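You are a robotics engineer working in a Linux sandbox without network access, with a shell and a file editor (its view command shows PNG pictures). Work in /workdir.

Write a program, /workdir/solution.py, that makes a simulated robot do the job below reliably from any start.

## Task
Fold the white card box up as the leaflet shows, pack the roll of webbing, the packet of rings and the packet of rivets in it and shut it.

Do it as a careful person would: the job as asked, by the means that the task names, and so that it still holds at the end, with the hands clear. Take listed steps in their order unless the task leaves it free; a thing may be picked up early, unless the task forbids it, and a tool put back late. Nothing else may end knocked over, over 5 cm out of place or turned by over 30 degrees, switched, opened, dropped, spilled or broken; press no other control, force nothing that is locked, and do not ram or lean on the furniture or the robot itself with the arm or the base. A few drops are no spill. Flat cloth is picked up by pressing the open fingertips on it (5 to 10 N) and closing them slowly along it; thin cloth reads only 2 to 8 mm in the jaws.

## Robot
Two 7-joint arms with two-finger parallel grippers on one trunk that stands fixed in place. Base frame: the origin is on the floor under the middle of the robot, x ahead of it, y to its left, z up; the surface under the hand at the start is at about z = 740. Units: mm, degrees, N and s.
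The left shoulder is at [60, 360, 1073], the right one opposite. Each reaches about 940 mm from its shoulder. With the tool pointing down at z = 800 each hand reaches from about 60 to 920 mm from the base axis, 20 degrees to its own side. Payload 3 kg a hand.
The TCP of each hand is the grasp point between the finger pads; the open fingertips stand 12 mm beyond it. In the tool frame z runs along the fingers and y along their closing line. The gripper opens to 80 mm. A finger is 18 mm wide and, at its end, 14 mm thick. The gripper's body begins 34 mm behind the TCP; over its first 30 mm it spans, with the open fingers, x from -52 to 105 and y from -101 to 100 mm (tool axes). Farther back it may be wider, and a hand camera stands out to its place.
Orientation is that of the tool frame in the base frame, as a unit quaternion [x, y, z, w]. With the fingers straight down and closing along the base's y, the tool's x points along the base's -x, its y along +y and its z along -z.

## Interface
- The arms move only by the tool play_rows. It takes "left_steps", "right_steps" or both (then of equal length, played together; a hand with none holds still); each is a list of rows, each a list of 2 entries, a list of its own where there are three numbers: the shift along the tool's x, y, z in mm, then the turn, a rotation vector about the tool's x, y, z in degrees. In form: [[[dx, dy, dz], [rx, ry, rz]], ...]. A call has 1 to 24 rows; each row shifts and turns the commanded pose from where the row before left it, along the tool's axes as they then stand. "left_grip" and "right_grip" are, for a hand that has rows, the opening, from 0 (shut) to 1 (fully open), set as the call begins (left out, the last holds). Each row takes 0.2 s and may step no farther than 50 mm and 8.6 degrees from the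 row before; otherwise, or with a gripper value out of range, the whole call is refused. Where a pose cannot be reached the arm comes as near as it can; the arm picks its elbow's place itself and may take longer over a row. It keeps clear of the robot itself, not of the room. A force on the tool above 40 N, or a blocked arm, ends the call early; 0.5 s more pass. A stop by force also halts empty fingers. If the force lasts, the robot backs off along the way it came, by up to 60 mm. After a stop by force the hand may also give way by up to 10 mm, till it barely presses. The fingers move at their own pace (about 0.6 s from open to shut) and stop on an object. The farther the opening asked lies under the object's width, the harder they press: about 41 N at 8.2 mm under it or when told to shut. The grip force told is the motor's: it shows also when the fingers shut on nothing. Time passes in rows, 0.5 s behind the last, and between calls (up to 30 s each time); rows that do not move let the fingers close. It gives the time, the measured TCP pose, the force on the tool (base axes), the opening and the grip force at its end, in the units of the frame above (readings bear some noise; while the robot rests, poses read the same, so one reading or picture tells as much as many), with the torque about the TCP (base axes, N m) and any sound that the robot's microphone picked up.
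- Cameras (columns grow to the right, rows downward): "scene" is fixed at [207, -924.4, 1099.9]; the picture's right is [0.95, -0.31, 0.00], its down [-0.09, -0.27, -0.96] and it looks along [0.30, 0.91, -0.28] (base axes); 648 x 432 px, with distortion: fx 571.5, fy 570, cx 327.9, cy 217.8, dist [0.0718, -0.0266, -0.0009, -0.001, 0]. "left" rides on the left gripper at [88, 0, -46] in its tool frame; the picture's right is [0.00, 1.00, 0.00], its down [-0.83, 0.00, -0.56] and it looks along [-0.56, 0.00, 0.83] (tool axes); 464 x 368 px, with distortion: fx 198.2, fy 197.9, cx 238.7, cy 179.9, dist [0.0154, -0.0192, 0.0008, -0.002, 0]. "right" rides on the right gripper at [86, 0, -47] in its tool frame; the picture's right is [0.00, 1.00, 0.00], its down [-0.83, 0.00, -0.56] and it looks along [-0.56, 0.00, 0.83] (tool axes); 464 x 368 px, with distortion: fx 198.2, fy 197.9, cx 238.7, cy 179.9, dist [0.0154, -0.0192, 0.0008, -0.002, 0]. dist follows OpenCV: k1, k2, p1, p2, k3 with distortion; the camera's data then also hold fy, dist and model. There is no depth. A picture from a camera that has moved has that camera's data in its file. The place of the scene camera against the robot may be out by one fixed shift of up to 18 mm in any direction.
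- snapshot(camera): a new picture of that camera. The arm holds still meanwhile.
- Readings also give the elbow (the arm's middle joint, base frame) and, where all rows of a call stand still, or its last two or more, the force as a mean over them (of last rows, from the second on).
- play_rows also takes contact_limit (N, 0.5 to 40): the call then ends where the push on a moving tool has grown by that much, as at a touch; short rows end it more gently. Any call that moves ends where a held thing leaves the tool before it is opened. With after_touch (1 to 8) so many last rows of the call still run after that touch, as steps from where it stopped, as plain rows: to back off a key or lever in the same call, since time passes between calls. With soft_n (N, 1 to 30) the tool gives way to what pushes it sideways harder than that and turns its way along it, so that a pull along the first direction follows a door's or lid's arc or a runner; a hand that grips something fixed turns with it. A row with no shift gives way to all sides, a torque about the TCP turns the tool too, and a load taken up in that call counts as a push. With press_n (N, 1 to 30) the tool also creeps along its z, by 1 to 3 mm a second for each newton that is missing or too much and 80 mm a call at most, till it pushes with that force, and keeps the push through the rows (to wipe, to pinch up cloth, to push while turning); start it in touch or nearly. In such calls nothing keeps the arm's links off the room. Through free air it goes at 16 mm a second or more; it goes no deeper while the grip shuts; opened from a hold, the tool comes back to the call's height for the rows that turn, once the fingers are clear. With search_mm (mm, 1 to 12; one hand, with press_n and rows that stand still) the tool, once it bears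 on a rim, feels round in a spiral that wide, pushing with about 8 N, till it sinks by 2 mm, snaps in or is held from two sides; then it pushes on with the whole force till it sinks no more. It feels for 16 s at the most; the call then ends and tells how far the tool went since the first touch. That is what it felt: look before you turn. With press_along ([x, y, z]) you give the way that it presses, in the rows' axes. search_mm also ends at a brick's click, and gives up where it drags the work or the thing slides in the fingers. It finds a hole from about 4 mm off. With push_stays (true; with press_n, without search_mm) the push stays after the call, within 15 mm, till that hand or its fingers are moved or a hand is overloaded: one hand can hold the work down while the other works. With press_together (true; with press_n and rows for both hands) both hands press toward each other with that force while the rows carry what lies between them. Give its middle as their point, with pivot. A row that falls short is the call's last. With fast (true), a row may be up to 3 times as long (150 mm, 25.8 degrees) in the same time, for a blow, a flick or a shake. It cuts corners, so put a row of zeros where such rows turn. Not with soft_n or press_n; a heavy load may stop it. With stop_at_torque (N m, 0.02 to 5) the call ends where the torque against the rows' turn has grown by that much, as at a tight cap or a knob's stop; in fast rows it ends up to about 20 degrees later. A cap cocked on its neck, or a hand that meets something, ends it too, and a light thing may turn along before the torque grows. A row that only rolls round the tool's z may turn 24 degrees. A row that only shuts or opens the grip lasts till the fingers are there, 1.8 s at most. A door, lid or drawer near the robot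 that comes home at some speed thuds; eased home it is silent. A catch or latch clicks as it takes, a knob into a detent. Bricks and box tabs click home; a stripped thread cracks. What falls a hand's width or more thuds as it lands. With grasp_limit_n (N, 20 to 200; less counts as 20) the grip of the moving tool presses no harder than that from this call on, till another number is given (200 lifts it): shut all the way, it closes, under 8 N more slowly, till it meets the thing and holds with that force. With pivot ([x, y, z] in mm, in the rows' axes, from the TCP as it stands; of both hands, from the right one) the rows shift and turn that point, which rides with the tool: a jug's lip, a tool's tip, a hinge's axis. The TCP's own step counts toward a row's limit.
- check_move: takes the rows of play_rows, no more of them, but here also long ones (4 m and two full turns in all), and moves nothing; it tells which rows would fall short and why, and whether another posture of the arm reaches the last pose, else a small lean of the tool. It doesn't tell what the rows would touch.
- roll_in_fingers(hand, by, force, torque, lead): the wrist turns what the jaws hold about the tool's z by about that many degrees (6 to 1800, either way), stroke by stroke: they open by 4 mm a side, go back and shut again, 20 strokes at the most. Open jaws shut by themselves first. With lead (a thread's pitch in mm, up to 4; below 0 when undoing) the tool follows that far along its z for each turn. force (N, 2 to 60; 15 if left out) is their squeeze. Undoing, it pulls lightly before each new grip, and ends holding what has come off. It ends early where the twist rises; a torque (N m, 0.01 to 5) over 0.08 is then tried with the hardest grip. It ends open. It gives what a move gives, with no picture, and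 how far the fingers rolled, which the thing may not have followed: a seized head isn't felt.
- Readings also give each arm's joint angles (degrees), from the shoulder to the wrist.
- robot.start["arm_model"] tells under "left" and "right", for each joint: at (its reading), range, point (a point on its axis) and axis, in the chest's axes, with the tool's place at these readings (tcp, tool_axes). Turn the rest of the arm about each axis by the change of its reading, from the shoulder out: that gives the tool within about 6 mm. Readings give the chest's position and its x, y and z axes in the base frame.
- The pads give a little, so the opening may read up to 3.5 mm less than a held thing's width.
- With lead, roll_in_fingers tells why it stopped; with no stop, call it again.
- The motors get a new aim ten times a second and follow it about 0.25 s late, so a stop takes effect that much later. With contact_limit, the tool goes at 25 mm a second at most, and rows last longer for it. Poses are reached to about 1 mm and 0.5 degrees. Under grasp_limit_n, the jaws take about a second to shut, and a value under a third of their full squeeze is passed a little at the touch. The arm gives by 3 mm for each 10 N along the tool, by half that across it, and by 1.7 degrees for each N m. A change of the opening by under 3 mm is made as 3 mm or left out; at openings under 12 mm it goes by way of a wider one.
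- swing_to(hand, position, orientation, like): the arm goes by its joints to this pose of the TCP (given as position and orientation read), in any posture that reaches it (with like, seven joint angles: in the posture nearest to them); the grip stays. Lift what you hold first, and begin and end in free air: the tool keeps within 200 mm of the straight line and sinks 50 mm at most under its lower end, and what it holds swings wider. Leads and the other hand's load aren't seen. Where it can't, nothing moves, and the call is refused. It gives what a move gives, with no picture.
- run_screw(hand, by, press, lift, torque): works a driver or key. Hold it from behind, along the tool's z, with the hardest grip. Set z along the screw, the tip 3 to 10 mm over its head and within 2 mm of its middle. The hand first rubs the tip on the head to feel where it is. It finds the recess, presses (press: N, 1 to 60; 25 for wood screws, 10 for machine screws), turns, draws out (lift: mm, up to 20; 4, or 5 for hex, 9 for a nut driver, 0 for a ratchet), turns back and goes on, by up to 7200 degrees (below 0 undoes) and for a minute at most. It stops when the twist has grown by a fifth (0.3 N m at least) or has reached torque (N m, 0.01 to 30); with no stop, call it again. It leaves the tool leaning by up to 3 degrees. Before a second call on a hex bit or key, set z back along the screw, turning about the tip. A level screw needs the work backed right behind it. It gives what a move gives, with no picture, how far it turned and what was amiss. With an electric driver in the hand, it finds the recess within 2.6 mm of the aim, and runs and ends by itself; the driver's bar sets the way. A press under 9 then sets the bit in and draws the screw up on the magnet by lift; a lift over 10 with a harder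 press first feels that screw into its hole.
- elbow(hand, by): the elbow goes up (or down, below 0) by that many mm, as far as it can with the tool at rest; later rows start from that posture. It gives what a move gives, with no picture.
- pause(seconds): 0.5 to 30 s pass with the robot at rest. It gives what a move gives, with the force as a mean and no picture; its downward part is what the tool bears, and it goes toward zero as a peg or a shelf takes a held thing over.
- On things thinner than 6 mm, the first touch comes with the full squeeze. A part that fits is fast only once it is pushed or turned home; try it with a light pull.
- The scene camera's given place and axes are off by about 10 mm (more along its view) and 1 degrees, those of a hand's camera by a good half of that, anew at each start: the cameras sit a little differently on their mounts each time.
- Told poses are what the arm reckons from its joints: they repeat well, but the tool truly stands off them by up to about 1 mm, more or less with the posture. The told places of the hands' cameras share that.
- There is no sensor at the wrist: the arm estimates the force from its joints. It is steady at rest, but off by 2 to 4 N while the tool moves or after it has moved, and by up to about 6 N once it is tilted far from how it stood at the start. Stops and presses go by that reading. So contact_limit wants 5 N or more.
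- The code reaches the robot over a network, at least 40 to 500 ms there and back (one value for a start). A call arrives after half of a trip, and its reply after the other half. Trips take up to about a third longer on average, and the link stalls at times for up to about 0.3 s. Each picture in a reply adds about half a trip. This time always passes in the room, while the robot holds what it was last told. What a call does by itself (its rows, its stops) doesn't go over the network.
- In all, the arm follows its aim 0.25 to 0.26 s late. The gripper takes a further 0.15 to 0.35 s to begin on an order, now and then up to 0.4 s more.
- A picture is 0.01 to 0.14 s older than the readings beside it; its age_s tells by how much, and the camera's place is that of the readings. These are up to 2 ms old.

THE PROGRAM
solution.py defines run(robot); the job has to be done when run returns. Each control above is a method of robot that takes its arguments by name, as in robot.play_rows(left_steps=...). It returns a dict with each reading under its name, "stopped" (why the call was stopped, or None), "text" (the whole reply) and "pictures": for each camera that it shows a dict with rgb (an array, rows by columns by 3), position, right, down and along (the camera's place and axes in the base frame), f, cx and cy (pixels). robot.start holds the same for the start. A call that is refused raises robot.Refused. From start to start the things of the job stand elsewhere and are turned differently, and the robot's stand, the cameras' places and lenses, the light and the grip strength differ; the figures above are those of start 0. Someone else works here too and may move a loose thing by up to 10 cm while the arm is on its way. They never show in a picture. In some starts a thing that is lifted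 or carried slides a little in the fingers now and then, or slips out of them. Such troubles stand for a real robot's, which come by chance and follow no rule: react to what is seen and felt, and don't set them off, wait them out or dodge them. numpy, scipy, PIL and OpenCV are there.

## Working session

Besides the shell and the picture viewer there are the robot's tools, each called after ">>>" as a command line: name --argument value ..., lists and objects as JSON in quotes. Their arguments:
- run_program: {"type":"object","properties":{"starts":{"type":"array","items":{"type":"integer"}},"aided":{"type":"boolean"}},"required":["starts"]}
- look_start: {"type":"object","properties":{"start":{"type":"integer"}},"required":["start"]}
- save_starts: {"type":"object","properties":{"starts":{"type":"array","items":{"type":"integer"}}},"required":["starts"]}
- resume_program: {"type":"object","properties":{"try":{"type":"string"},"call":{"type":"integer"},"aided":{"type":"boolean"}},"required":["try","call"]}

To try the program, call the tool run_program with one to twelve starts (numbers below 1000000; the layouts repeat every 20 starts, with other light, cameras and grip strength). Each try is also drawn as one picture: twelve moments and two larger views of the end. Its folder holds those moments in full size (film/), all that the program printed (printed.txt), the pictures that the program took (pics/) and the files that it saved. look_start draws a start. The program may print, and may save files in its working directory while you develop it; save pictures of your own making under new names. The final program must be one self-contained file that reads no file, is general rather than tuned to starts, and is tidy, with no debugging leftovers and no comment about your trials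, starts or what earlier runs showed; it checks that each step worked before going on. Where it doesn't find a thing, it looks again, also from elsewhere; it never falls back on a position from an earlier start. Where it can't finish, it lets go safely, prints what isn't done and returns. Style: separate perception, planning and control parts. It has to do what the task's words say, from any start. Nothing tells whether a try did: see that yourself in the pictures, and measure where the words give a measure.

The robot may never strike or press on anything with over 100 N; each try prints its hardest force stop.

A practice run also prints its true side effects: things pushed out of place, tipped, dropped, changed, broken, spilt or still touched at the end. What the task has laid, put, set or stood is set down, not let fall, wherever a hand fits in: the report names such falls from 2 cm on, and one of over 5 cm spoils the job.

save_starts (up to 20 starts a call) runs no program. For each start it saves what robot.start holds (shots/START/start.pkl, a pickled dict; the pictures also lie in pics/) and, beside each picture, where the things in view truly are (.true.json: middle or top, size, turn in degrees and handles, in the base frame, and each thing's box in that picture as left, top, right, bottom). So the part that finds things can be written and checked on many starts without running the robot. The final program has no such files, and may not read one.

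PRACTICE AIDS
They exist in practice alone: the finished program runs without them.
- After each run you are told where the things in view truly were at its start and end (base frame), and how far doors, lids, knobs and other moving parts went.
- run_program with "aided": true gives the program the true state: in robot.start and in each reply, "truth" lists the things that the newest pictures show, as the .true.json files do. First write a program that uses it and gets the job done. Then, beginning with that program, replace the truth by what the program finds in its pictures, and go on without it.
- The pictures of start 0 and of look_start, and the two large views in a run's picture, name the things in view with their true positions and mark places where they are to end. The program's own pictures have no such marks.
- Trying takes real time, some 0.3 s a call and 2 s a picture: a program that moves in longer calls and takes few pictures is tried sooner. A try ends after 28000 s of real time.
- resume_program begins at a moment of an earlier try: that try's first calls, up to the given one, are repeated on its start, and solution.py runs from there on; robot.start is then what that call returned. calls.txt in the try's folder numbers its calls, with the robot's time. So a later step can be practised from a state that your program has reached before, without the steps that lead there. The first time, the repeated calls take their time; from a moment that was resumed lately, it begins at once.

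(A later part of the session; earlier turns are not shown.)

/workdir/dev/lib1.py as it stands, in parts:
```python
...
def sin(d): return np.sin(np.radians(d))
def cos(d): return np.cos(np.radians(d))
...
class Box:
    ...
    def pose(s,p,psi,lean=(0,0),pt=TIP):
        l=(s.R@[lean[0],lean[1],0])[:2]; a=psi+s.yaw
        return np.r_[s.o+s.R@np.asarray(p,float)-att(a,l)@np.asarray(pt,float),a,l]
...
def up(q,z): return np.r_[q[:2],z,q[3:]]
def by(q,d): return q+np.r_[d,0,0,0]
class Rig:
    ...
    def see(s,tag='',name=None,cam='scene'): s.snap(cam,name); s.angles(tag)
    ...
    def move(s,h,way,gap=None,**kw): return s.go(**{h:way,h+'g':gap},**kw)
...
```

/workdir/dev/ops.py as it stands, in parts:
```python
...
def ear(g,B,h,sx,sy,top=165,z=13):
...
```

```bash
cd /workdir; cat dev/lib1.py dev/geo.py dev/ops.py dev/e5.py dev/e6.py
```

```text
import numpy as np, pickle, json, os
from scipy.spatial.transform import Rotation as Rot
np.set_printoptions(precision=1, suppress=True, linewidth=200)
X,Y,Z=np.eye(3)
TABLE=740.
def rotv(v): return Rot.from_rotvec(np.radians(v)).as_matrix()
DOWN=np.diag([-1.,1,-1])
def att(psi,lean=(0,0)): return rotv([-lean[1],lean[0],0])@rotv([0,0,psi-180])@DOWN
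def sin(d): return np.sin(np.radians(d))
def cos(d): return np.cos(np.radians(d))
TIP=np.array([0,0,12.])
class Box:
    def __init__(s,x,y,yaw): s.o=np.array([x,y,0.]); s.yaw=yaw; s.R=rotv([0,0,yaw])
    def pose(s,p,psi,lean=(0,0),pt=TIP):
        l=(s.R@[lean[0],lean[1],0])[:2]; a=psi+s.yaw
        return np.r_[s.o+s.R@np.asarray(p,float)-att(a,l)@np.asarray(pt,float),a,l]
    def local(s,p): return s.R.T@(p-s.o)
def up(q,z): return np.r_[q[:2],z,q[3:]]
def by(q,d): return q+np.r_[d,0,0,0]
class Rig:
    def __init__(s,robot,m=1):
        s.r=robot; s.last=robot.start; s.truth={}; s.n=0; s.m=m; s.M=np.diag([1.,m,1]); s.fresh=set(); s.quiet=False
        s.side={'L':'left' if m>0 else 'right','F':'right' if m>0 else 'left'}
        s.note(robot.start); s.cmd={}
        for h,mid in(('L',95),('F',265)): s.cmd[h]=s.meas(h,mid)
    def meas(s,h,near=None):
        k=s.side[h]; p=s.M@np.array(s.last[k+'_position'],float)-[0,0,TABLE]
        R=s.M@Rot.from_quat(s.last[k+'_orientation']).as_matrix()@s.M
        u=-R[:,2]; t=np.hypot(*u[:2]); l=u[:2]/max(t,1e-9)*np.degrees(np.arctan2(t,u[2]))
        x=rotv([-l[1],l[0],0]).T@R[:,0]; a=np.degrees(np.arctan2(x[1],x[0]))
        near=s.cmd[h][3] if near is None else near
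        return np.r_[p,near+(a-near+180)%360-180,l]
    def pt(s,h,pt=TIP):
        q=s.meas(h); return q[:3]+att(q[3],q[4:])@pt
    def force(s,h): return s.M@np.array(s.last[s.side[h]+'_wrist_force'])
    def gap(s,h): return s.last[s.side[h]+'_finger_gap']
    def note(s,rep):
        if 'left_position' in rep: s.last=rep
        t=rep.get('truth')
        if t:
            if isinstance(t,dict): t=t.get('things',t)
            s.fresh=set()
            for x in t: s.truth[x['name']]=x; s.fresh.add(x['name'])
    def show(s,tag,hs='LF'):
        L=s.last; snd=[l for l in L['text'].split('\n') if 'sound' in l.lower() or 'heard' in l.lower() or 'short' in l.lower()]
        if s.quiet and not L['stopped'] and not snd or (not tag and not L['stopped'] and not snd): return
        print(f"[{s.n}] {tag} t={L['time']:.0f}",*[f"{h}: d{(s.meas(h)-s.cmd[h])[:3]} F{s.force(h)} g{s.gap(h)}" for h in hs], 'STOP '+str(L['stopped'])[:150] if L['stopped'] else '', snd or '')
    def angles(s,tag=''):
        ab=lambda n:''.join(w[0] for w in n[15:].split())
        print('   ',tag,' '.join(f"{ab(n)}={t['now']:.0f}" for n,t in sorted(s.truth.items()) if n.startswith('white card box') and 'now' in t and n in s.fresh and abs(t['now'])>.6), [(t['centre'],t['yaw'],t['tilt']) for n,t in s.truth.items() if n=='white card box' and n in s.fresh])
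    def snap(s,cam='scene',name=None):
        cam=s.side.get(cam,cam)
        rep=s.r.snapshot(camera=cam); s.n+=1; s.note(rep)
        p=rep['pictures'][cam]
        if name: pickle.dump((p,rep.get('truth'),{k:v for k,v in rep.items() if k not in('pictures','truth')}),open(name+'.pkl','wb'))
        return p
    def see(s,tag='',name=None,cam='scene'): s.snap(cam,name); s.angles(tag)
    def box(s):
        T=s.truth; t=T['white card box']; c=np.array(t['centre'])*[1,s.m,1]
        yaw=(t['yaw']*s.m+90)%180-90
        return Box(c[0],c[1]+.5,yaw)
    def dense(s,q0,way,mm,deg):
        out=[]
        for q in way:
            d=q-q0; n=max(1,int(np.ceil(max(np.linalg.norm(d[:3])/mm,(np.linalg.norm(d[3:])*1.05)/deg)-1e-6)))
            out+=[q0+d*k/n for k in range(1,n+1)]; q0=q
        return out
    def rows(s,q0,qs):
        rows=[]
        for q in qs:
            R0=att(q0[3],q0[4:]); R=att(q[3],q[4:])
            rows.append([(s.M@R0.T@(q-q0)[:3]).tolist(),np.degrees(Rot.from_matrix(s.M@R0.T@R@s.M).as_rotvec()).tolist()]); q0=q
        return rows
    def go(s,L=None,F=None,mm=40,deg=8.3,Lg=None,Fg=None,tag='',**kw):
        ways={h:s.dense(s.cmd[h],w if isinstance(w,list) else [w],mm,deg) for h,w in(('L',L),('F',F)) if w is not None}
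        n=max(len(w) for w in ways.values())
        for w in ways.values(): w+=[w[-1]]*(n-len(w))
        for a in range(0,n,24):
            args=dict(kw)
            for h,w in ways.items():
                args[s.side[h]+'_steps']=s.rows(s.cmd[h],w[a:a+24]); s.cmd[h]=w[a:a+24][-1]
                g=Lg if h=='L' else Fg
                if g is not None: args[s.side[h]+'_grip']=g/80
            rep=s.r.play_rows(**args); s.n+=1; s.note(rep)
            s.show(tag if a+24>=n or rep['stopped'] else '')
            if 'short by' in rep['text'] and not kw.get('contact_limit'): raise SystemExit(print('SHORT',tag))
            if rep['stopped'] or 'press_n' in kw or 'soft_n' in kw:
                for h in 'LF': s.cmd[h]=s.meas(h)
                if rep['stopped']: return rep
        return rep
    def move(s,h,way,gap=None,**kw): return s.go(**{h:way,h+'g':gap},**kw)
    def touch(s,h,depth=8):
        "down from where it stands till touch; gives the lowest tip's told height"
        q=s.cmd[h]; qq=s.quiet; sh=s.show; s.show=lambda *a:None
        r=s.move(h,by(q,[0,0,-depth]),mm=.45,contact_limit=5); s.show=sh
        return s.meas(h)[2] if r['stopped'] else None
def _mir(poly): return [(-x,y) for x,y in poly][::-1]
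def _sym(half): return half+_mir(half)
PANELS={}  # name: parent, hinge point, axis, outline
PANELS['base']=(None,(0,0),(1,0),_sym([(91.5,-87),(91.5,86)]))
PANELS['fw']=('base',(0,-87),(-1,0),_sym([(93,-138),(93,-87)]))
PANELS['wt']=('fw',(0,-138),(-1,0),_sym([(90,-145),(90,-138)]))
PANELS['iw']=('wt',(0,-145),(-1,0),_sym([(86,-195),(88,-145)]))
PANELS['bw']=('base',(0,86),(1,0),_sym([(93,86),(93,137)]))
PANELS['l']=('bw',(0,137),(1,0),_sym([(87,137),(87,300)]))
PANELS['lf']=('l',(0,300),(1,0),_sym([(85,300),(75,342)]))
for _s,_n in((1,'r'),(-1,'l')):
    _f=(lambda p:p) if _s>0 else _mir
    PANELS[_n+'s']=('base',(_s*91.5,0),(0,-_s),_f([(91.5,-83),(143.5,-83),(143.5,83),(91.5,83)]))
    PANELS[_n+'fe']=(_n+'s',(0,-83),(-1,0),_f([(94,-143),(132,-143),(143,-123),(143,-83),(94,-83)]))
    PANELS[_n+'be']=(_n+'s',(0,83),(1,0),_f([(94,83),(143,83),(143,119),(132,139),(94,139)]))
    PANELS[_n+'lw']=('l',(_s*87,0),(0,-_s),_f([(87,143),(105,149),(120,165),(129,187),(129,275),(87,292)]))
def place(ang):
    "rotation and shift of every panel, from flat card coordinates to the box frame"
    T={}
    for n,(par,h,ax,poly) in PANELS.items():
        if par is None: T[n]=(np.eye(3),np.zeros(3)); continue
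        R=rotv(np.r_[ax,0]*ang.get(n,0.)); h=np.r_[h,1.4]; Rp,tp=T[par]
        T[n]=(Rp@R,Rp@(h-R@h)+tp)
    return T
def _fill(poly,step=3):
    import cv2
    P=np.array(poly,np.float32); lo,hi=P.min(0),P.max(0)
    pts=[(x,y) for x in np.arange(lo[0],hi[0],6) for y in np.arange(lo[1],hi[1],6) if cv2.pointPolygonTest(P,(float(x),float(y)),False)>0]
    for a,b in zip(P,np.roll(P,-1,0)): pts+=list(np.linspace(a,b,int(np.linalg.norm(b-a)/step)+2))
    return np.c_[np.array(pts),np.full(len(pts),1.4)]
CLOUD={n:_fill(v[3]) for n,v in PANELS.items()}
def parts(gap):
    w=gap/2
    return dict(body=((-32,-101,-125),(32,101,-34)),cam=((72,-13,-68),(105,13,-34)),plate=((-52,-16,-100),(-32,16,-58)),
                fp=((-9,w,-34),(9,w+14,12)),fm=((-9,-w-14,-34),(9,-w,12)))
def sdf(P,lo,hi):
    d=np.maximum(np.array(lo)-P,P-np.array(hi)); return np.linalg.norm(np.maximum(d,0),axis=-1)+np.minimum(d.max(-1),0)
def _edges(lo,hi):
    g=[np.linspace(a,b,max(2,int((b-a)/8))) for a,b in zip(lo,hi)]
    P=np.stack(np.meshgrid(*g,indexing='ij'),-1).reshape(-1,3); return P[sdf(P,lo,hi)>-1e-6]
_HP=np.vstack([_edges(*parts(0)[k]) for k in('body','cam','plate')])
def hands_gap(a,b):
    P=(a[:3]+_HP@att(a[3],a[4:]).T-b[:3])@att(b[3],b[4:])
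    return min(sdf(P,*parts(0)[k]).min() for k in('body','cam','plate'))
def clear(q,gap,ang,B=None,lim=4):
    B=B or Box(0,0,0); T=place(ang); R=att(q[3],q[4:]); out={}
    for n,(Rp,t) in T.items():
        P=((CLOUD[n]@Rp.T+t)@B.R.T+B.o-q[:3])@R
        for k,b in parts(gap).items():
            d=sdf(P,*b).min()-1.4
            if d<lim: out[k+'-'+n]=round(float(d),1)
    for k,b in parts(gap).items():
        d=(q[:3]+_edges(*b)@R.T)[:,2].min()
        if d<lim and k[0]!='f': out[k+'-table']=round(float(d),1)
    return out
_go=Rig.go
def _checked(s,L=None,F=None,mm=40,deg=8.3,**kw):
    W={h:s.dense(s.cmd[h],w if isinstance(w,list) else [w],mm,deg) if w is not None else [s.cmd[h]] for h,w in(('L',L),('F',F))}
    n=max(len(w) for w in W.values())
    d=min(hands_gap(W['L'][min(i,len(W['L'])-1)],W['F'][min(i,len(W['F'])-1)]) for i in range(n))
    if d<8: raise SystemExit(print('HANDS TOO CLOSE',d,kw.get('tag')))
    return _go(s,L,F,mm,deg,**kw)
Rig.go=_checked
def az(v): return np.degrees(np.arctan2(v[1],v[0]))
def psi_for(h,a): 
    lo=100 if h=='F' else -70
    return lo+(a-lo)%360
def other(h): return 'F' if h=='L' else 'L'
def tool_pt(psi,u,gap=0):
    "tip edge of the hand that lies farthest along u"
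    d=att(psi).T@np.r_[u,0]
    return np.array([9*np.round(d[0]),(gap/2+14)*np.round(d[1]),12.])
def lowest(g,h,gap=0): return min(g.pt(h,np.array([a,b,12.]))[2] for a in(-9,9) for b in(-gap/2-14,gap/2+14))
def travel(g,h,q,gap=None,z=110):
    c=g.cmd[h]; z0=max(z,c[2]); z1=max(z,q[2])
    g.move(h,[up(c,z0),up(q,z1),q],gap)
def hold(g,B,h,p,psi,lean=(0,0),gap=70,depth=7.5,pre=(0,0),pt=TIP,z=110):
    P=lambda z,d=(0,0): B.pose([p[0]+d[0],p[1]+d[1],z],psi,lean,pt)
    travel(g,h,P(9),gap,z)
    s=np.r_[np.array([60,360 if h=='L' else -360])-P(0)[:2],0]; s/=np.linalg.norm(s)
    for k in range(3):
        r=g.move(h,[P(3.3),by(P(3-depth,pre),.28*depth*s)],mm=2,tag='hold')
        if not r['stopped']: break
        g.move(h,[P(9)])
def release(g,h,z=110,to=None):
    c=g.cmd[h]; g.move(h,[by(c,[0,0,14]),up(c,max(z,c[2]+14))]+([to] if to is not None else []))
def bite(g,B,h,H,u,r,top=57,push=7,psi=None,holder=None):
    H=np.array(H,float); u=np.array(u,float)
    psi=psi or psi_for(h,az(u)+90 if (az(u)+90)%360 in(((270,180) if h=='F' else (90,180))) else az(u)-90)
    lead=tool_pt(psi,-u)
    P=lambda s,z: B.pose(np.r_[H+u*s,z],psi,-3*u,lead)
    travel(g,h,P(r-18,8),0)
    if holder: holder()
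    g.move(h,[P(r-18,.3)],mm=2); dz=lowest(g,h)-2.6
    g.move(h,[P(r-18,7),P(r+4,7),P(r+4,2.4+dz)],mm=10)
    g.move(h,[P(r+4,.8+dz)],mm=.5); z0=lowest(g,h)-dz
    g.move(h,[P(r-push,.8+dz)],mm=1.5); f=g.force(h)
    dr=(B.local(g.pt(h,lead))[:2]-H)@u-(r-1)
    g.move(h,[P(dr+(r-push-1)*cos(a)+.5*sin(a),1.4+dz+(r-push-1)*sin(a)-.5*cos(a)) for a in np.arange(3,top+.1,3)])
    print(f'bite dz {dz:.2f} z0 {z0:.2f} dr {dr:.1f} f {f} left',(g.meas(h)-g.cmd[h])[:3])
    g.move(h,[P(r*cos(top)+3,r*sin(top)+8),P(r+8,r*sin(top)+8)],mm=10)
    return dz,dr
def fold(g,B,h,H,u,r,top,off,first=25,side=(0,0)):
    dz,dr=off
    H=np.array(H,float); u=np.array(u,float); psi=psi_for(h,az(u)); lead=tool_pt(psi,-u)
    P=lambda s,z,l=0: B.pose(np.r_[H+u*(s+dr),z+dz],psi,l*u+np.array(side)*np.clip((z-3)/25,0,1),lead)
    c=g.cmd[h]; g.move(h,[up(P(r+8,0),c[2]),P(r+8,3)])
    way=[P(r*cos(first)+3,3)]
    for a in np.arange(first,90,5): way.append(P((r-2)*cos(a)+1.4*sin(a),max(3,1.4+r*sin(a)-np.interp(a,[25,50,90],[19,16,11]))))
    k=r-11
    for a in np.r_[np.arange(90,top,5),top]: way.append(P(k*cos(a)+1.4*sin(a),1.4+k*sin(a)-1.4*cos(a),min(8,(a-90)/4) if top<160 else 0))
    g.move(h,way,tag='fold'); g.move(h,[way[-1]]*2); g.see('peak')
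    g.move(h,way[::-3][1:5]+[P(r/2,r+10)])
def ear(g,B,h,sx,sy,top=165,z=13):
    psi=270 if h=='F' else 90
    H=np.array([sx*92.5,sy*83]); k=42
    d=lambda a:np.array([-sx*sin(a),sy*cos(a)]); n=lambda a:np.array([sx*cos(a),sy*sin(a)])
    def at(a):
        r=np.clip(a,0,90); e=abs(a-r)
        c=H+k*d(a)+n(a)*(1.4+9*cos(e)+7*sin(e))
        return B.pose(np.r_[c-47*d(r),z],psi+sx*sy*(r-90))
    travel(g,h,at(-30),80)
    for a0,a1 in((-20,31),(35,91),(100,131)):
        g.move(h,[at(a) for a in np.arange(a0,a1,7 if a0==35 else 10)],tag='ear'); g.see('swept')
    D=40; gap=1.4+D*np.tan(np.radians(180-top))+1.4/cos(180-top)
    q=lambda gp: B.pose([sx*(94.5-gp/2),sy*(83-D+9),z+3],psi)
    for gp in(56,40,27,gap): g.move(h,[q(gp)]*2,gp)
    g.move(h,[q(gap)]*3,tag='pinch'); g.see('pinched')
    g.move(h,[q(34)]*2,34); g.move(h,[q(34),up(q(34),85)],mm=12); g.see('rest')
def side(g,sx):
    h='F' if sx>0 else 'L'; o=other(h); sy=1 if o=='L' else -1
    g.snap(); B=g.box()
    H=lambda: hold(g,B,o,(-sx*42,sy*30),180 if sx>0 else 360,(-sx*10,0),pre=(sx*1.3,0),pt=[9,0,12])
    if sx>0: H()
    dz=bite(g,B,h,(sx*91.5,-sy*12),(sx,0),52,holder=None if sx>0 else H); g.see('bitten')
    fold(g,B,h,(sx*91.5,-sy*50),(sx,0),52,155,dz,side=(0,-sy*12)); g.see('rest')
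    release(g,'F',to=B.pose([100,-200,150],g.cmd['F'][3])); release(g,'L',to=B.pose([-60,200,150],g.cmd['L'][3]))
def run(robot):
    g=Rig(robot); B=g.box()
    g.go(L=[B.pose([-80,200,200],180)],F=[B.pose([170,-200,200],270)])
    side(g,1); side(g,-1); g.see('sides','s')
    print('MARK sides',g.n)
    B=g.box(); hold(g,B,'L',(0,112),180,gap=80)
    for sx in(1,-1): ear(g,B,'F',sx,-1)
    release(g,'F',to=B.pose([0,-250,150],270)); release(g,'L',to=B.pose([0,250,150],180))
    g.snap(); B=g.box(); hold(g,B,'F',(0,-112),180,gap=80)
    for sx in(1,-1): ear(g,B,'L',sx,1)
    release(g,'L',to=B.pose([0,250,150],90)); release(g,'F',to=B.pose([0,-250,150],180))
    g.see('ears','e'); print('MARK ears',g.n)
def run(robot):
    g=Rig(robot); g.snap(); B=g.box(); hold(g,B,'L',(0,112),180,gap=80)
    for sx in(1,-1): ear(g,B,'F',sx,-1)
    release(g,'F',to=B.pose([0,-250,150],270)); release(g,'L',to=B.pose([0,250,150],180))
    g.snap(); B=g.box(); hold(g,B,'F',(0,-112),180,gap=80)
    for sx in(1,-1): ear(g,B,'L',sx,1)
    release(g,'L',to=B.pose([0,250,150],90)); release(g,'F',to=B.pose([0,-250,150],180))
    g.see('ears','e'); print('MARK ears',g.n)
```

View /workdir/start0/pics/000_scene.png

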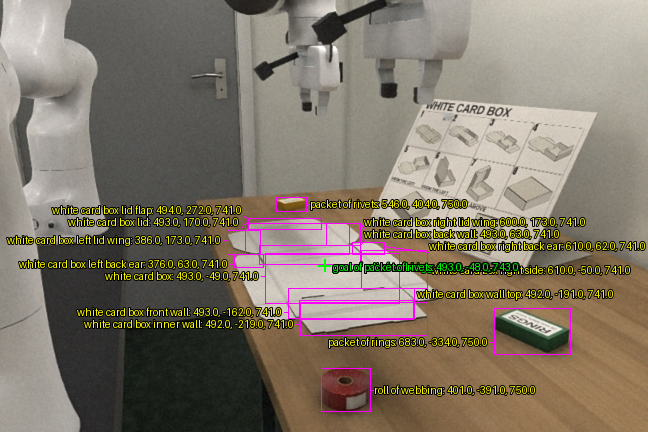

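```bash
cd /workdir; cat runs/029_start0/printed.txt | cut -c1-260; ls runs/029_start0 runs/029_start0/film view; cat dev/vw.py dev/cam.py; python3 - <<'E'
import json
t=json.load(open('shots/0/pics/000_scene.true.json'))
for x in (t['things'] if isinstance(t,dict) else t): print(json.dumps(x)[:330])
E
```

```text
[3] hold t=105 L: d[ 1.3 -2.2  7.3] F[-2.2  0.2 17.4] g79.8 F: d[-0.3 -0.1  0.2] F[-3.4  0.   0.7] g70.2  
[5] ear t=111 L: d[ 1.4 -2.2  7.3] F[-1.9  0.  17.4] g80.0 F: d[ 0.4 -0.9 -0.6] F[-2.4  0.7 -1.4] g80.0  
    swept lbe=-12 ls=82 rbe=-9 rfe=30 rs=90 [([492.0, -50.0, 741.0], -2.0, 0)]
[7] ear t=114 L: d[ 1.4 -2.2  7.3] F[-1.8  0.  17.3] g80.0 F: d[ 0.7 -0.5 -0.2] F[-2.6  0.   0. ] g80.0  
    swept lbe=-12 ls=82 rbe=-9 rfe=85 rs=89 [([492.0, -50.0, 741.0], -2.0, 0)]
[9] ear t=116 L: d[ 1.4 -2.2  7.3] F[-2.3  0.3 18.4] g80.0 F: d[ 0.4 -0.4 -0.9] F[-3.8  0.  -1.4] g80.0  
    swept lbe=-12 ls=82 rbe=-9 rfe=129 rs=84 [([492.0, -50.0, 741.0], -2.0, 0)]
[12]  t=120 L: d[ 2.2 -2.4  7.7] F[-0.1 -0.9  0.1] g80.0 F: d[-2.4  2.3 -0.4] F[-1.1  1.   0. ] g38.8 STOP stopped in row 2 (left hand): the force on the tool passed its limit at 40 N (the readings are from after the stop); the commanded pose is now the mea 
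[15] pinch t=125 L: d[-0.2  0.   0. ] F[-0.1 -0.9 -0.1] g80.0 F: d[ 0.2 -0.1 -0.5] F[-3.  -0.7 -0.4] g14.6  
    pinched bw=1 lbe=-12 rbe=-9 rfe=172 rs=88 [([485.0, -103.0, 743.0], 15.0, 1)]
    rest lbe=-12 rbe=-9 rfe=98 rs=81 [([478.0, -103.0, 742.0], 14.0, 0)]
HANDS TOO CLOSE 6.177283526655238 None
runs/029_start0:
calls.txt
film
film.png
pics
printed.txt
solution.py

runs/029_start0/film:
00_0s.png
01_14s.png
02_34s.png
03_45s.png
04_62s.png
05_75s.png
06_92s.png
07_98s.png
08_111s.png
09_114s.png
10_125s.png
11_130s.png

view:
a.png
b.png
g.png
l.png
left0.png
left1.png
right0.png
right1.png
s0.png
scene0.png
scene1.png
import sys,pickle,numpy as np
from PIL import Image
# usage: vw.py out scale cols file[:x0,y0,x1,y1] ...
out,sc,cols=sys.argv[1],float(sys.argv[2]),int(sys.argv[3]); ims=[]
for a in sys.argv[4:]:
    f,*c=a.split(':')
    im=Image.fromarray(pickle.load(open(f,'rb'))[0]['rgb']) if f.endswith('.pkl') else Image.open(f).convert('RGB')
    if c: im=im.crop(tuple(map(int,c[0].split(','))))
    ims.append(im.resize((int(im.width*sc),int(im.height*sc)),Image.LANCZOS))
W=max(i.width for i in ims);H=max(i.height for i in ims)
G=Image.new('RGB',(W*cols,H*((len(ims)+cols-1)//cols)))
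for k,i in enumerate(ims): G.paste(i,(k%cols*W,k//cols*H))
G.save('/workdir/view/'+out+'.png')
import numpy as np, cv2
def project(pic,P):
    P=np.asarray(P,float); d=P-np.asarray(pic['position'])
    z=d@np.asarray(pic['along']); x=d@np.asarray(pic['right'])/z; y=d@np.asarray(pic['down'])/z
    k1,k2,p1,p2,k3=pic['dist']; r2=x*x+y*y; s=1+k1*r2+k2*r2*r2+k3*r2**3
    xd=x*s+2*p1*x*y+p2*(r2+2*x*x); yd=y*s+p1*(r2+2*y*y)+2*p2*x*y
    uv=np.stack([pic['f']*xd+pic['cx'],pic['fy']*yd+pic['cy']],-1)
    uv[(z<=0)|(r2>2.6)]=-1e4
    return uv
def ortho(pic,O,ex,ey,xr,yr,s):
    xs=np.arange(xr[0],xr[1],1/s); ys=np.arange(yr[0],yr[1],1/s)
    P=np.asarray(O)+xs[:,None,None]*np.asarray(ex)+ys[None,:,None]*np.asarray(ey)
    uv=project(pic,P).astype(np.float32)
    return cv2.remap(pic['rgb'],uv[...,0],uv[...,1],cv2.INTER_CUBIC)
{"name": "white card box", "centre": [493.0, -49.0, 741.0], "size": [183.0, 173.0, 3.0], "yaw": 0.0, "tilt": 0, "foot_top_z": [740.0, 743.0], "box": [265, 253, 399, 303]}
{"name": "roll of webbing", "centre": [401.0, -391.0, 750.0], "size": [52.0, 52.0, 20.0], "yaw": 9.0, "tilt": 0, "foot_top_z": [740.0, 760.0], "box": [321, 368, 370, 411]}
{"name": "white card box inside", "top": [493.0, -48.0, 743.0], "size": [156.0, 136.0], "yaw": 0.0}
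{"name": "packet of rings", "centre": [683.0, -334.0, 750.0], "size": [80.0, 46.0, 20.0], "yaw": 109.0, "tilt": 0, "foot_top_z": [740.0, 760.0], "box": [494, 308, 570, 354]}
{"name": "packet of rivets", "centre": [546.0, 404.0, 750.0], "size": [62.0, 40.0, 20.0], "yaw": -165.0, "tilt": 0, "foot_top_z": [740.0, 760.0], "box": [276, 197, 306, 211]}
{"name": "white card box lid", "centre": [493.0, 170.0, 741.0], "moves": "turns", "axis": [1.0, 0.0, 0.0], "pivot": [493.0, 88.0, 741.0], "now": 0.0, "shut_open": [90.0, 0.0], "box": [245, 223, 349, 254]}
{"name": "white card box back wall", "centre": [493.0, 63.0, 741.0], "moves": "turns", "axis": [1.0, 0.0, 0.0], "pivot": [493.0, 37.0, 741.0], "now": -0.0, "shut_open": [90.0, 0.0], "box": [259, 245, 360, 264]}
{"name": "white card box right lid wing", "centre": [600.0, 173.0, 741.0], "handles": [[615.0, 185.0, 741.0]], "moves": "turns", "axis": [0.0, -1.0, 0.0], "pivot": [580.0, 170.0, 741.0], "now": 0.0, "shut_open": [90.0, 0.0], "box": [326, 223, 360, 245]}
{"name": "white card box right back ear", "centre": [610.0, 62.0, 741.0], "handles": [[606.0, 84.0, 741.0]], "moves": "turns", "axis": [1.0, 0.0, 0.0], "pivot": [611.0, 34.0, 741.0], "now": 0.0, "shut_open": [90.0, 0.0], "box": [352, 242, 384, 254]}
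{"name": "white card box left lid wing", "centre": [386.0, 173.0, 741.0], "handles": [[371.0, 185.0, 741.0]], "moves": "turns", "axis": [0.0, 1.0, 0.0], "pivot": [406.0, 170.0, 741.0], "now": 0.0, "shut_open": [90.0, 0.0], "box": [227, 230, 260, 254]}
{"name": "white card box lid flap", "centre": [494.0, 272.0, 741.0], "handles": [[494.0, 286.0, 741.0]], "moves": "turns", "axis": [1.0, 0.0, 0.0], "pivot": [493.0, 251.0, 741.0], "now": 0.0, "shut_open": [90.0, 0.0], "box": [248, 218, 321, 229]}
{"name": "white card box left back ear", "centre": [376.0, 63.0, 741.0], "handles": [[386.0, 85.0, 741.0]], "moves": "turns", "axis": [1.0, 0.0, 0.0], "pivot": [375.0, 34.0, 741.0], "now": 0.0, "shut_open": [90.0, 0.0], "box": [234, 254, 263, 267]}
{"name": "white card box inner wall", "centre": [492.0, -219.0, 741.0], "handles": [[492.0, -236.0, 741.0]], "moves": "turns", "axis": [-1.0, 0.0, 0.0], "pivot": [492.0, -194.0, 741.0], "now": -0.0, "shut_open": [90.0, 0.0], "box": [300, 302, 427, 335]}
{"name": "white card box right side", "centre": [610.0, -50.0, 741.0], "moves": "turns", "axis": [0.0, -1.0, 0.0], "pivot": [584.0, -50.0, 741.0], "now": 0.0, "shut_open": [90.0, 0.0], "box": [361, 250, 427, 288]}
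{"name": "white card box wall top", "centre": [492.0, -191.0, 741.0], "moves": "turns", "axis": [-1.0, 0.0, 0.0], "pivot": [492.0, -187.0, 741.0], "now": -0.0, "shut_open": [90.0, 0.0], "box": [299, 300, 413, 319]}
{"name": "white card box front wall", "centre": [493.0, -162.0, 741.0], "moves": "turns", "axis": [-1.0, 0.0, 0.0], "pivot": [493.0, -136.0, 741.0], "now": -0.0, "shut_open": [90.0, 0.0], "box": [288, 288, 414, 318]}
```

```bash
cd /workdir; python3 dev/vw.py a 1.6 2 runs/002_start0/top1.pkl runs/002_start0/top2.pkl runs/002_start0/leaf.pkl runs/002_start0/top3.pkl; python3 dev/vw.py b 2.5 1 runs/029_start0/film/11_130s.png:150,60,550,380
```

```text
(no output)
```

View /workdir/view/a.png

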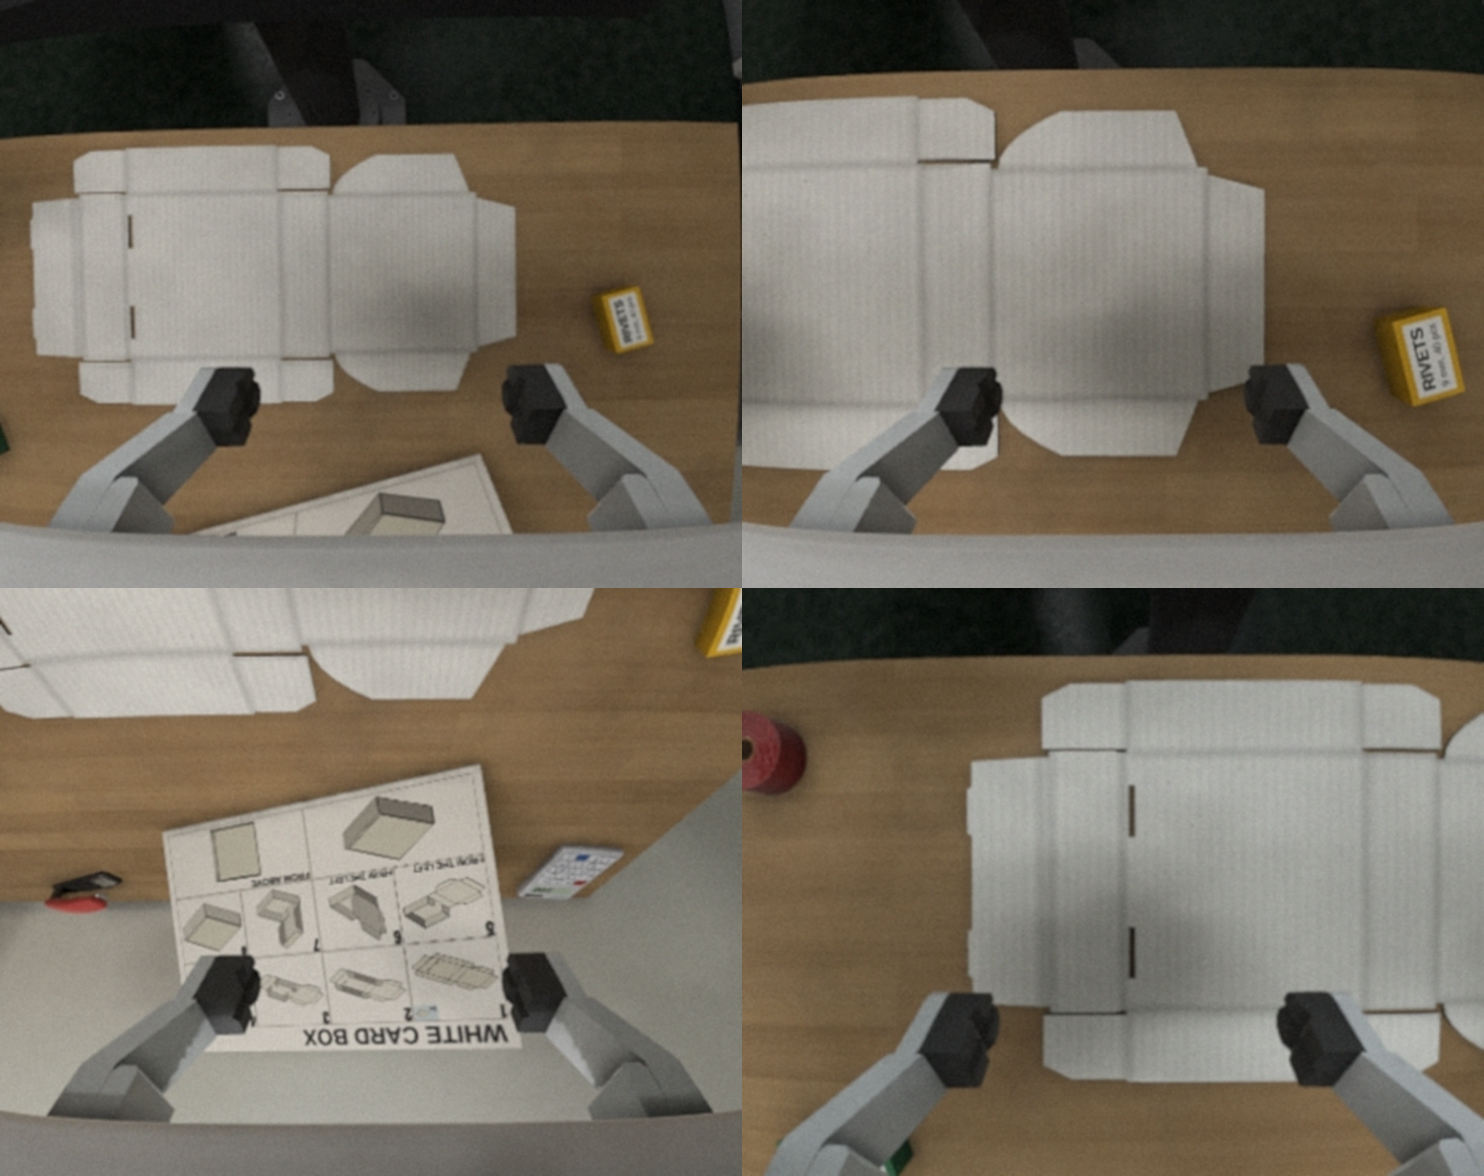

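View /workdir/runs/029_start0/film.png

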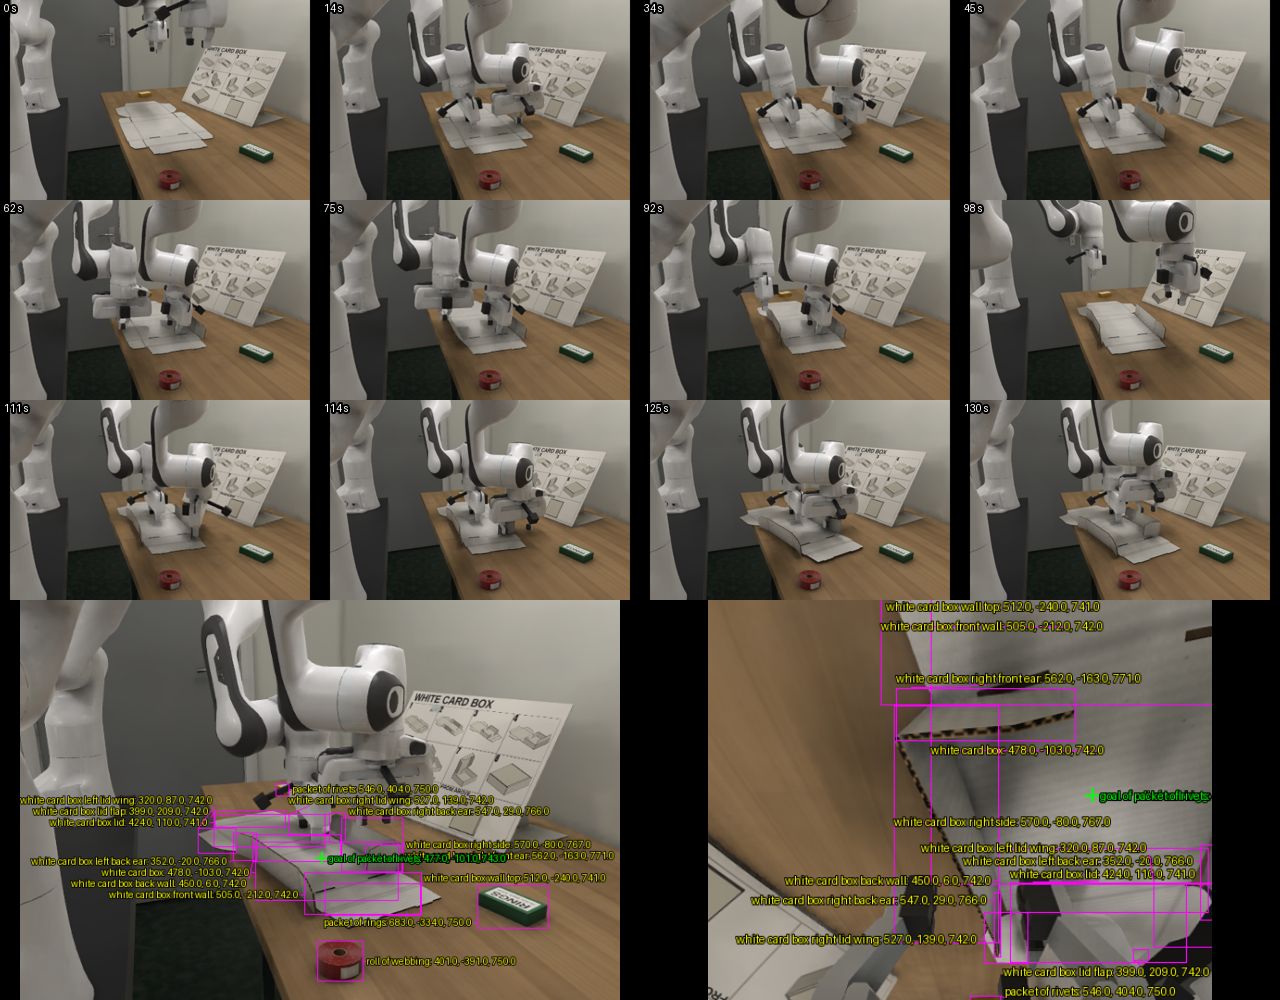

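```bash
cd /workdir; python3 - <<'E'
s=open('dev/ops.py').read()
i=s.index('def ear(')
s=s[:i]+'''def ear(g,B,h,sx,sy,top=160,z=13):
    psi=270 if h=='F' else 90
    H=np.array([sx*92.5,sy*83]); k=40
    d=lambda a:np.array([-sx*sin(a),sy*cos(a)]); n=lambda a:np.array([sx*cos(a),sy*sin(a)])
    def at(a):
        r=np.clip(a,0,90); e=abs(a-r)
        c=H+k*d(a)+n(a)*(1.4+9*cos(e)+7*sin(e))
        return B.pose(np.r_[c-47*d(r),z],psi+sx*sy*(r-90))
    c=g.cmd[h]; far=B.R@[0,sy*40,0]
    g.move(h,[up(by(c,far),110),up(by(at(-30),far),110),up(at(-30),80),at(-30)],80)
    g.move(h,[at(a) for a in np.r_[np.arange(-20,0,10),np.arange(0,91,7.5),np.arange(100,top,8),top,top,top]],tag='ear'); g.see('swept')
    g.move(h,[at(a) for a in np.arange(top-10,109,-10)]+[up(at(110),80)],mm=12); g.see('rest')
'''
open('dev/ops.py','w').write(s)
E
sh dev/mk.sh lib1.py geo.py ops.py e6.py; cat dev/mk.sh
```

```text
#!/bin/bash
cd /workdir/dev; cat "$@" > ../solution.py; python3 -m py_compile ../solution.py
```

>>> resume_program --try "028_start0" --call 42 --aided true

```text
start 0: the program ran to its end; ended at 187 s after 36 calls; force stops 0; side effects: none; picture: runs/030_start0/film.png
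truly, at the start (base frame, mm): white card box middle [493.0, -49.0, 741.0], turned 0.0 degrees; roll of webbing middle [401.0, -391.0, 750.0], turned 9.0 degrees; white card box inside top [493.0, -48.0, 743.0], turned 0.0 degrees; packet of rings middle [683.0, -334.0, 750.0], turned 109.0 degrees; packet of rivets middle [546.0, 404.0, 750.0], turned -165.0 degrees; white card box lid middle [493.0, 170.0, 741.0], turned to 0.0 degrees (shut 90.0, open 0.0); white card box back wall middle [493.0, 63.0, 741.0], turned to -0.0 degrees (shut 90.0, open 0.0); white card box right lid wing middle [600.0, 173.0, 741.0], turned to 0.0 degrees (shut 90.0, open 0.0); white card box right back ear middle [610.0, 62.0, 741.0], turned to 0.0 degrees (shut 90.0, open 0.0); white card box left lid wing middle [386.0, 173.0, 741.0], turned to 0.0 degrees (shut 90.0, open 0.0); white card box lid flap middle [494.0, 272.0, 741.0], turned to 0.0 degrees (shut 90.0, open 0.0); white card box left back ear middle [376.0, 63.0, 741.0], turned to 0.0 degrees (shut 90.0, open 0.0); white card box inner wall middle [492.0, -219.0, 741.0], turned to -0.0 degrees (shut 90.0, open 0.0); white card box right side middle [610.0, -50.0, 741.0], turned to 0.0 degrees (shut 90.0, open 0.0); white card box wall top middle [492.0, -191.0, 741.0], turned to -0.0 degrees (shut 90.0, open 0.0); white card box front wall middle [493.0, -162.0, 741.0], turned to -0.0 degrees (shut 90.0, open 0.0)
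truly, at the end (base frame, mm): white card box middle [492.0, -50.0, 741.0], turned -2.0 degrees; roll of webbing middle [401.0, -391.0, 750.0], turned 9.0 degrees; white card box inside top [492.0, -48.0, 743.0], turned -2.0 degrees; packet of rings middle [683.0, -334.0, 750.0], turned 109.0 degrees; packet of rivets middle [546.0, 404.0, 750.0], turned -165.0 degrees; white card box lid middle [498.0, 169.0, 741.0], turned to 0.0 degrees (shut 90.0, open 0.0); white card box lid flap middle [502.0, 272.0, 741.0], turned to 0.0 degrees (shut 90.0, open 0.0); white card box inner wall middle [486.0, -219.0, 742.0], turned to 0.2 degrees (shut 90.0, open 0.0); white card box wall top middle [487.0, -191.0, 742.0], turned to -0.2 degrees (shut 90.0, open 0.0); white card box right lid wing middle [605.0, 169.0, 742.0], turned to 0.1 degrees (shut 90.0, open 0.0); white card box left lid wing middle [392.0, 176.0, 742.0], turned to 0.1 degrees (shut 90.0, open 0.0); white card box front wall middle [488.0, -162.0, 742.0], turned to 0.0 degrees (shut 90.0, open 0.0); white card box back wall middle [495.0, 62.0, 741.0], turned to -0.0 degrees (shut 90.0, open 0.0); white card box left front ear middle [419.0, -132.0, 774.0], turned to 88.3 degrees (shut 90.0, open 0.0); white card box right front ear middle [559.0, -136.0, 774.0], turned to 88.3 degrees (shut 90.0, open 0.0); white card box right back ear middle [565.0, 32.0, 774.0], turned to 88.0 degrees (shut 90.0, open 0.0)
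truly, parts that move: white card box lid turns from 90 (shut) to 0 (open) degrees: 0 at the start, 0 to 0 on the way, 0 at the end; white card box back wall turns from 90 (shut) to 0 (open) degrees: -0 at the start, -0 to -0 on the way, -0 at the end; white card box right lid wing turns from 90 (shut) to 0 (open) degrees: 0 at the start, 0 to 0.1 on the way, 0.1 at the end; white card box right back ear turns from 90 (shut) to 0 (open) degrees: 0 at the start, -8.6 to 157.8 on the way, 88 at the end; white card box left lid wing turns from 90 (shut) to 0 (open) degrees: 0 at the start, 0 to 0.1 on the way, 0.1 at the end; white card box lid flap turns from 90 (shut) to 0 (open) degrees: 0 at the start, 0 to 0 on the way, 0 at the end; white card box left back ear turns from 90 (shut) to 0 (open) degrees: 0 at the start, -11.9 to 160 on the way, 89 at the end; white card box inner wall turns from 90 (shut) to 0 (open) degrees: -0 at the start, -0 to 0.2 on the way, 0.2 at the end
[3] hold t=105 L: d[ 1.3 -2.2  7.3] F[-2.2  0.2 17.4] g79.8 F: d[-0.3 -0.1  0.2] F[-3.4  0.   0.7] g70.2  
[6] ear t=115 L: d[ 1.3 -2.1  7.3] F[ 0.4 -1.1 16.7] g80.0 F: d[ 0.7 -0.8 -0.6] F[-3.9  1.6 -0.1] g80.0  
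    swept lbe=-12 ls=82 rbe=-9 rfe=159 rs=78 [([492.0, -50.0, 741.0], -2.0, 0)]
    rest lbe=-12 ls=82 rbe=-9 rfe=88 rs=74 [([492.0, -50.0, 741.0], -2.0, 0)]
[12] ear t=130 L: d[ 1.3 -2.1  7.3] F[-1.9  0.  17.9] g80.0 F: d[ 1.   0.6 -1.2] F[-1.5  0.3  0. ] g80.0  
    swept lbe=-12 lfe=159 ls=79 rbe=-9 rs=74 [([492.0, -50.0, 741.0], -2.0, 0)]
    rest lbe=-12 lfe=88 ls=74 rbe=-9 rs=74 [([492.0, -50.0, 741.0], -2.0, 0)]
[20] hold t=147 L: d[-0.8 -0.7 -0.5] F[-0.6 -0.5 -0.4] g80.0 F: d[2.3 1.5 7.8] F[-4.4  2.4 21.9] g80.0  
[24] ear t=162 L: d[-2.  -1.1 -0.5] F[ 0.1 -0.4  0.4] g80.0 F: d[2.3 1.5 7.8] F[-4.1  2.4 21.6] g80.0  
    swept lfe=88 ls=74 rbe=158 rfe=88 rs=78 [([492.0, -49.0, 741.0], -2.0, 0)]
    rest lfe=88 ls=74 rbe=88 rfe=88 rs=74 [([492.0, -49.0, 741.0], -2.0, 0)]
[30] ear t=177 L: d[-1.2 -1.3 -0.3] F[ 0.7 -0.8  0.1] g80.0 F: d[2.4 1.5 7.8] F[-4.1  2.4 21.7] g80.0  
    swept lbe=160 lfe=88 ls=78 rbe=88 rfe=88 rs=74 [([492.0, -49.0, 741.0], -2.0, 0)]
    rest lbe=89 lfe=88 ls=74 rbe=88 rfe=88 rs=74 [([492.0, -49.0, 741.0], -2.0, 0)]
    ears lfe=88 rbe=88 rfe=88 [([492.0, -50.0, 741.0], -2.0, 0)]
MARK ears 36
```

```bash
cd /workdir; tail -3 runs/030_start0/calls.txt | cut -c1-150; python3 - <<'E'
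s=open('dev/ops.py').read()
s=s.replace("np.arange(top-10,109,-10)]+[up(at(110),80)],mm=12)","np.arange(top-10,78,-8)]+[up(at(78),80)],mm=25)")
open('dev/ops.py','w').write(s)
E
sh dev/mk.sh lib1.py geo.py ops.py e6.py
```

```text
76 184.1 s play_rows
77 186.6 s play_rows
78 187.0 s snapshot
```

>>> resume_program --try "028_start0" --call 42 --aided true

```text
start 0: the program ran to its end; ended at 190 s after 36 calls; force stops 0; side effects: none; picture: runs/031_start0/film.png
truly, at the start (base frame, mm): white card box middle [493.0, -49.0, 741.0], turned 0.0 degrees; roll of webbing middle [401.0, -391.0, 750.0], turned 9.0 degrees; white card box inside top [493.0, -48.0, 743.0], turned 0.0 degrees; packet of rings middle [683.0, -334.0, 750.0], turned 109.0 degrees; packet of rivets middle [546.0, 404.0, 750.0], turned -165.0 degrees; white card box lid middle [493.0, 170.0, 741.0], turned to 0.0 degrees (shut 90.0, open 0.0); white card box back wall middle [493.0, 63.0, 741.0], turned to -0.0 degrees (shut 90.0, open 0.0); white card box right lid wing middle [600.0, 173.0, 741.0], turned to 0.0 degrees (shut 90.0, open 0.0); white card box right back ear middle [610.0, 62.0, 741.0], turned to 0.0 degrees (shut 90.0, open 0.0); white card box left lid wing middle [386.0, 173.0, 741.0], turned to 0.0 degrees (shut 90.0, open 0.0); white card box lid flap middle [494.0, 272.0, 741.0], turned to 0.0 degrees (shut 90.0, open 0.0); white card box left back ear middle [376.0, 63.0, 741.0], turned to 0.0 degrees (shut 90.0, open 0.0); white card box inner wall middle [492.0, -219.0, 741.0], turned to -0.0 degrees (shut 90.0, open 0.0); white card box right side middle [610.0, -50.0, 741.0], turned to 0.0 degrees (shut 90.0, open 0.0); white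 card box wall top middle [492.0, -191.0, 741.0], turned to -0.0 degrees (shut 90.0, open 0.0); white card box front wall middle [493.0, -162.0, 741.0], turned to -0.0 degrees (shut 90.0, open 0.0)
truly, at the end (base frame, mm): white card box middle [492.0, -50.0, 742.0], turned -2.0 degrees; roll of webbing middle [401.0, -391.0, 750.0], turned 9.0 degrees; white card box inside top [492.0, -48.0, 743.0], turned -2.0 degrees; packet of rings middle [683.0, -334.0, 750.0], turned 109.0 degrees; packet of rivets middle [546.0, 404.0, 750.0], turned -165.0 degrees; white card box lid middle [498.0, 170.0, 741.0], turned to 0.0 degrees (shut 90.0, open 0.0); white card box lid flap middle [502.0, 272.0, 741.0], turned to 0.0 degrees (shut 90.0, open 0.0); white card box inner wall middle [486.0, -219.0, 742.0], turned to 0.2 degrees (shut 90.0, open 0.0); white card box wall top middle [487.0, -191.0, 742.0], turned to -0.2 degrees (shut 90.0, open 0.0); white card box right lid wing middle [605.0, 170.0, 742.0], turned to 0.1 degrees (shut 90.0, open 0.0); white card box left lid wing middle [392.0, 176.0, 742.0], turned to 0.1 degrees (shut 90.0, open 0.0); white card box front wall middle [488.0, -162.0, 742.0], turned to 0.0 degrees (shut 90.0, open 0.0); white card box back wall middle [495.0, 63.0, 742.0], turned to -0.0 degrees (shut 90.0, open 0.0); white card box left front ear middle [421.0, -131.0, 772.0], turned to 88.5 degrees (shut 90.0, open 0.0); white card box right front ear middle [557.0, -136.0, 772.0], turned to 88.2 degrees (shut 90.0, open 0.0); white card box right back ear middle [563.0, 32.0, 772.0], turned to 88.1 degrees (shut 90.0, open 0.0)
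truly, parts that move: white card box lid turns from 90 (shut) to 0 (open) degrees: 0 at the start, 0 to 0 on the way, 0 at the end; white card box back wall turns from 90 (shut) to 0 (open) degrees: -0 at the start, -0 to -0 on the way, -0 at the end; white card box right lid wing turns from 90 (shut) to 0 (open) degrees: 0 at the start, 0 to 0.1 on the way, 0.1 at the end; white card box right back ear turns from 90 (shut) to 0 (open) degrees: 0 at the start, -8.6 to 158 on the way, 88.1 at the end; white card box left lid wing turns from 90 (shut) to 0 (open) degrees: 0 at the start, 0 to 0.1 on the way, 0.1 at the end; white card box lid flap turns from 90 (shut) to 0 (open) degrees: 0 at the start, 0 to 0 on the way, 0 at the end; white card box left back ear turns from 90 (shut) to 0 (open) degrees: 0 at the start, -11.9 to 160.1 on the way, 89 at the end; white card box inner wall turns from 90 (shut) to 0 (open) degrees: -0 at the start, -0 to 0.2 on the way, 0.2 at the end
[3] hold t=105 L: d[ 1.3 -2.2  7.3] F[-2.2  0.2 17.4] g79.8 F: d[-0.3 -0.1  0.2] F[-3.4  0.   0.7] g70.2  
[6] ear t=115 L: d[ 1.3 -2.1  7.3] F[ 0.2 -0.9 16.7] g80.0 F: d[ 0.9 -0.5 -0.2] F[-4.3  1.7 -0.3] g80.0  
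    swept lbe=-12 ls=82 rbe=-9 rfe=159 rs=77 [([492.0, -50.0, 741.0], -2.0, 0)]
    rest lbe=-12 ls=82 rbe=-9 rfe=88 rs=77 [([492.0, -50.0, 741.0], -2.0, 0)]
[12] ear t=131 L: d[ 1.3 -2.1  7.3] F[ 0.2 -0.8 16.9] g80.0 F: d[ 0.6  0.5 -0.9] F[-2.8  0.2 -1.2] g80.0  
    swept lbe=-12 lfe=159 ls=79 rbe=-9 rs=77 [([492.0, -50.0, 741.0], -2.0, 0)]
    rest lbe=-12 lfe=88 ls=79 rbe=-9 rs=77 [([492.0, -50.0, 741.0], -2.0, 0)]
[20] hold t=149 L: d[-0.8 -0.8  0.1] F[ 0.8 -0.4  0.3] g80.0 F: d[2.5 1.4 7.8] F[-2.9 -0.5 21.6] g80.0  
[24] ear t=164 L: d[-1.4 -1.1 -0.7] F[-0.1 -0.8 -0.2] g80.0 F: d[2.4 1.4 7.8] F[-2.8 -0.4 21.4] g80.0  
    swept lfe=88 ls=79 rbe=158 rfe=88 rs=79 [([492.0, -49.0, 741.0], -2.0, 0)]
    rest lfe=88 ls=79 rbe=88 rfe=88 rs=78 [([492.0, -49.0, 741.0], -2.0, 0)]
[30] ear t=180 L: d[-1.2 -0.7  0. ] F[ 0.6 -1.  -0.6] g80.0 F: d[2.4 1.4 7.8] F[-2.9 -0.3 21.4] g80.0  
    swept lbe=160 lfe=88 ls=79 rbe=88 rfe=88 rs=78 [([492.0, -49.0, 741.0], -2.0, 0)]
    rest lbe=89 lfe=88 ls=79 rbe=88 rfe=88 rs=78 [([492.0, -49.0, 741.0], -2.0, 0)]
    ears lfe=88 rbe=88 rfe=88 [([492.0, -50.0, 742.0], -2.0, 0)]
MARK ears 36
```

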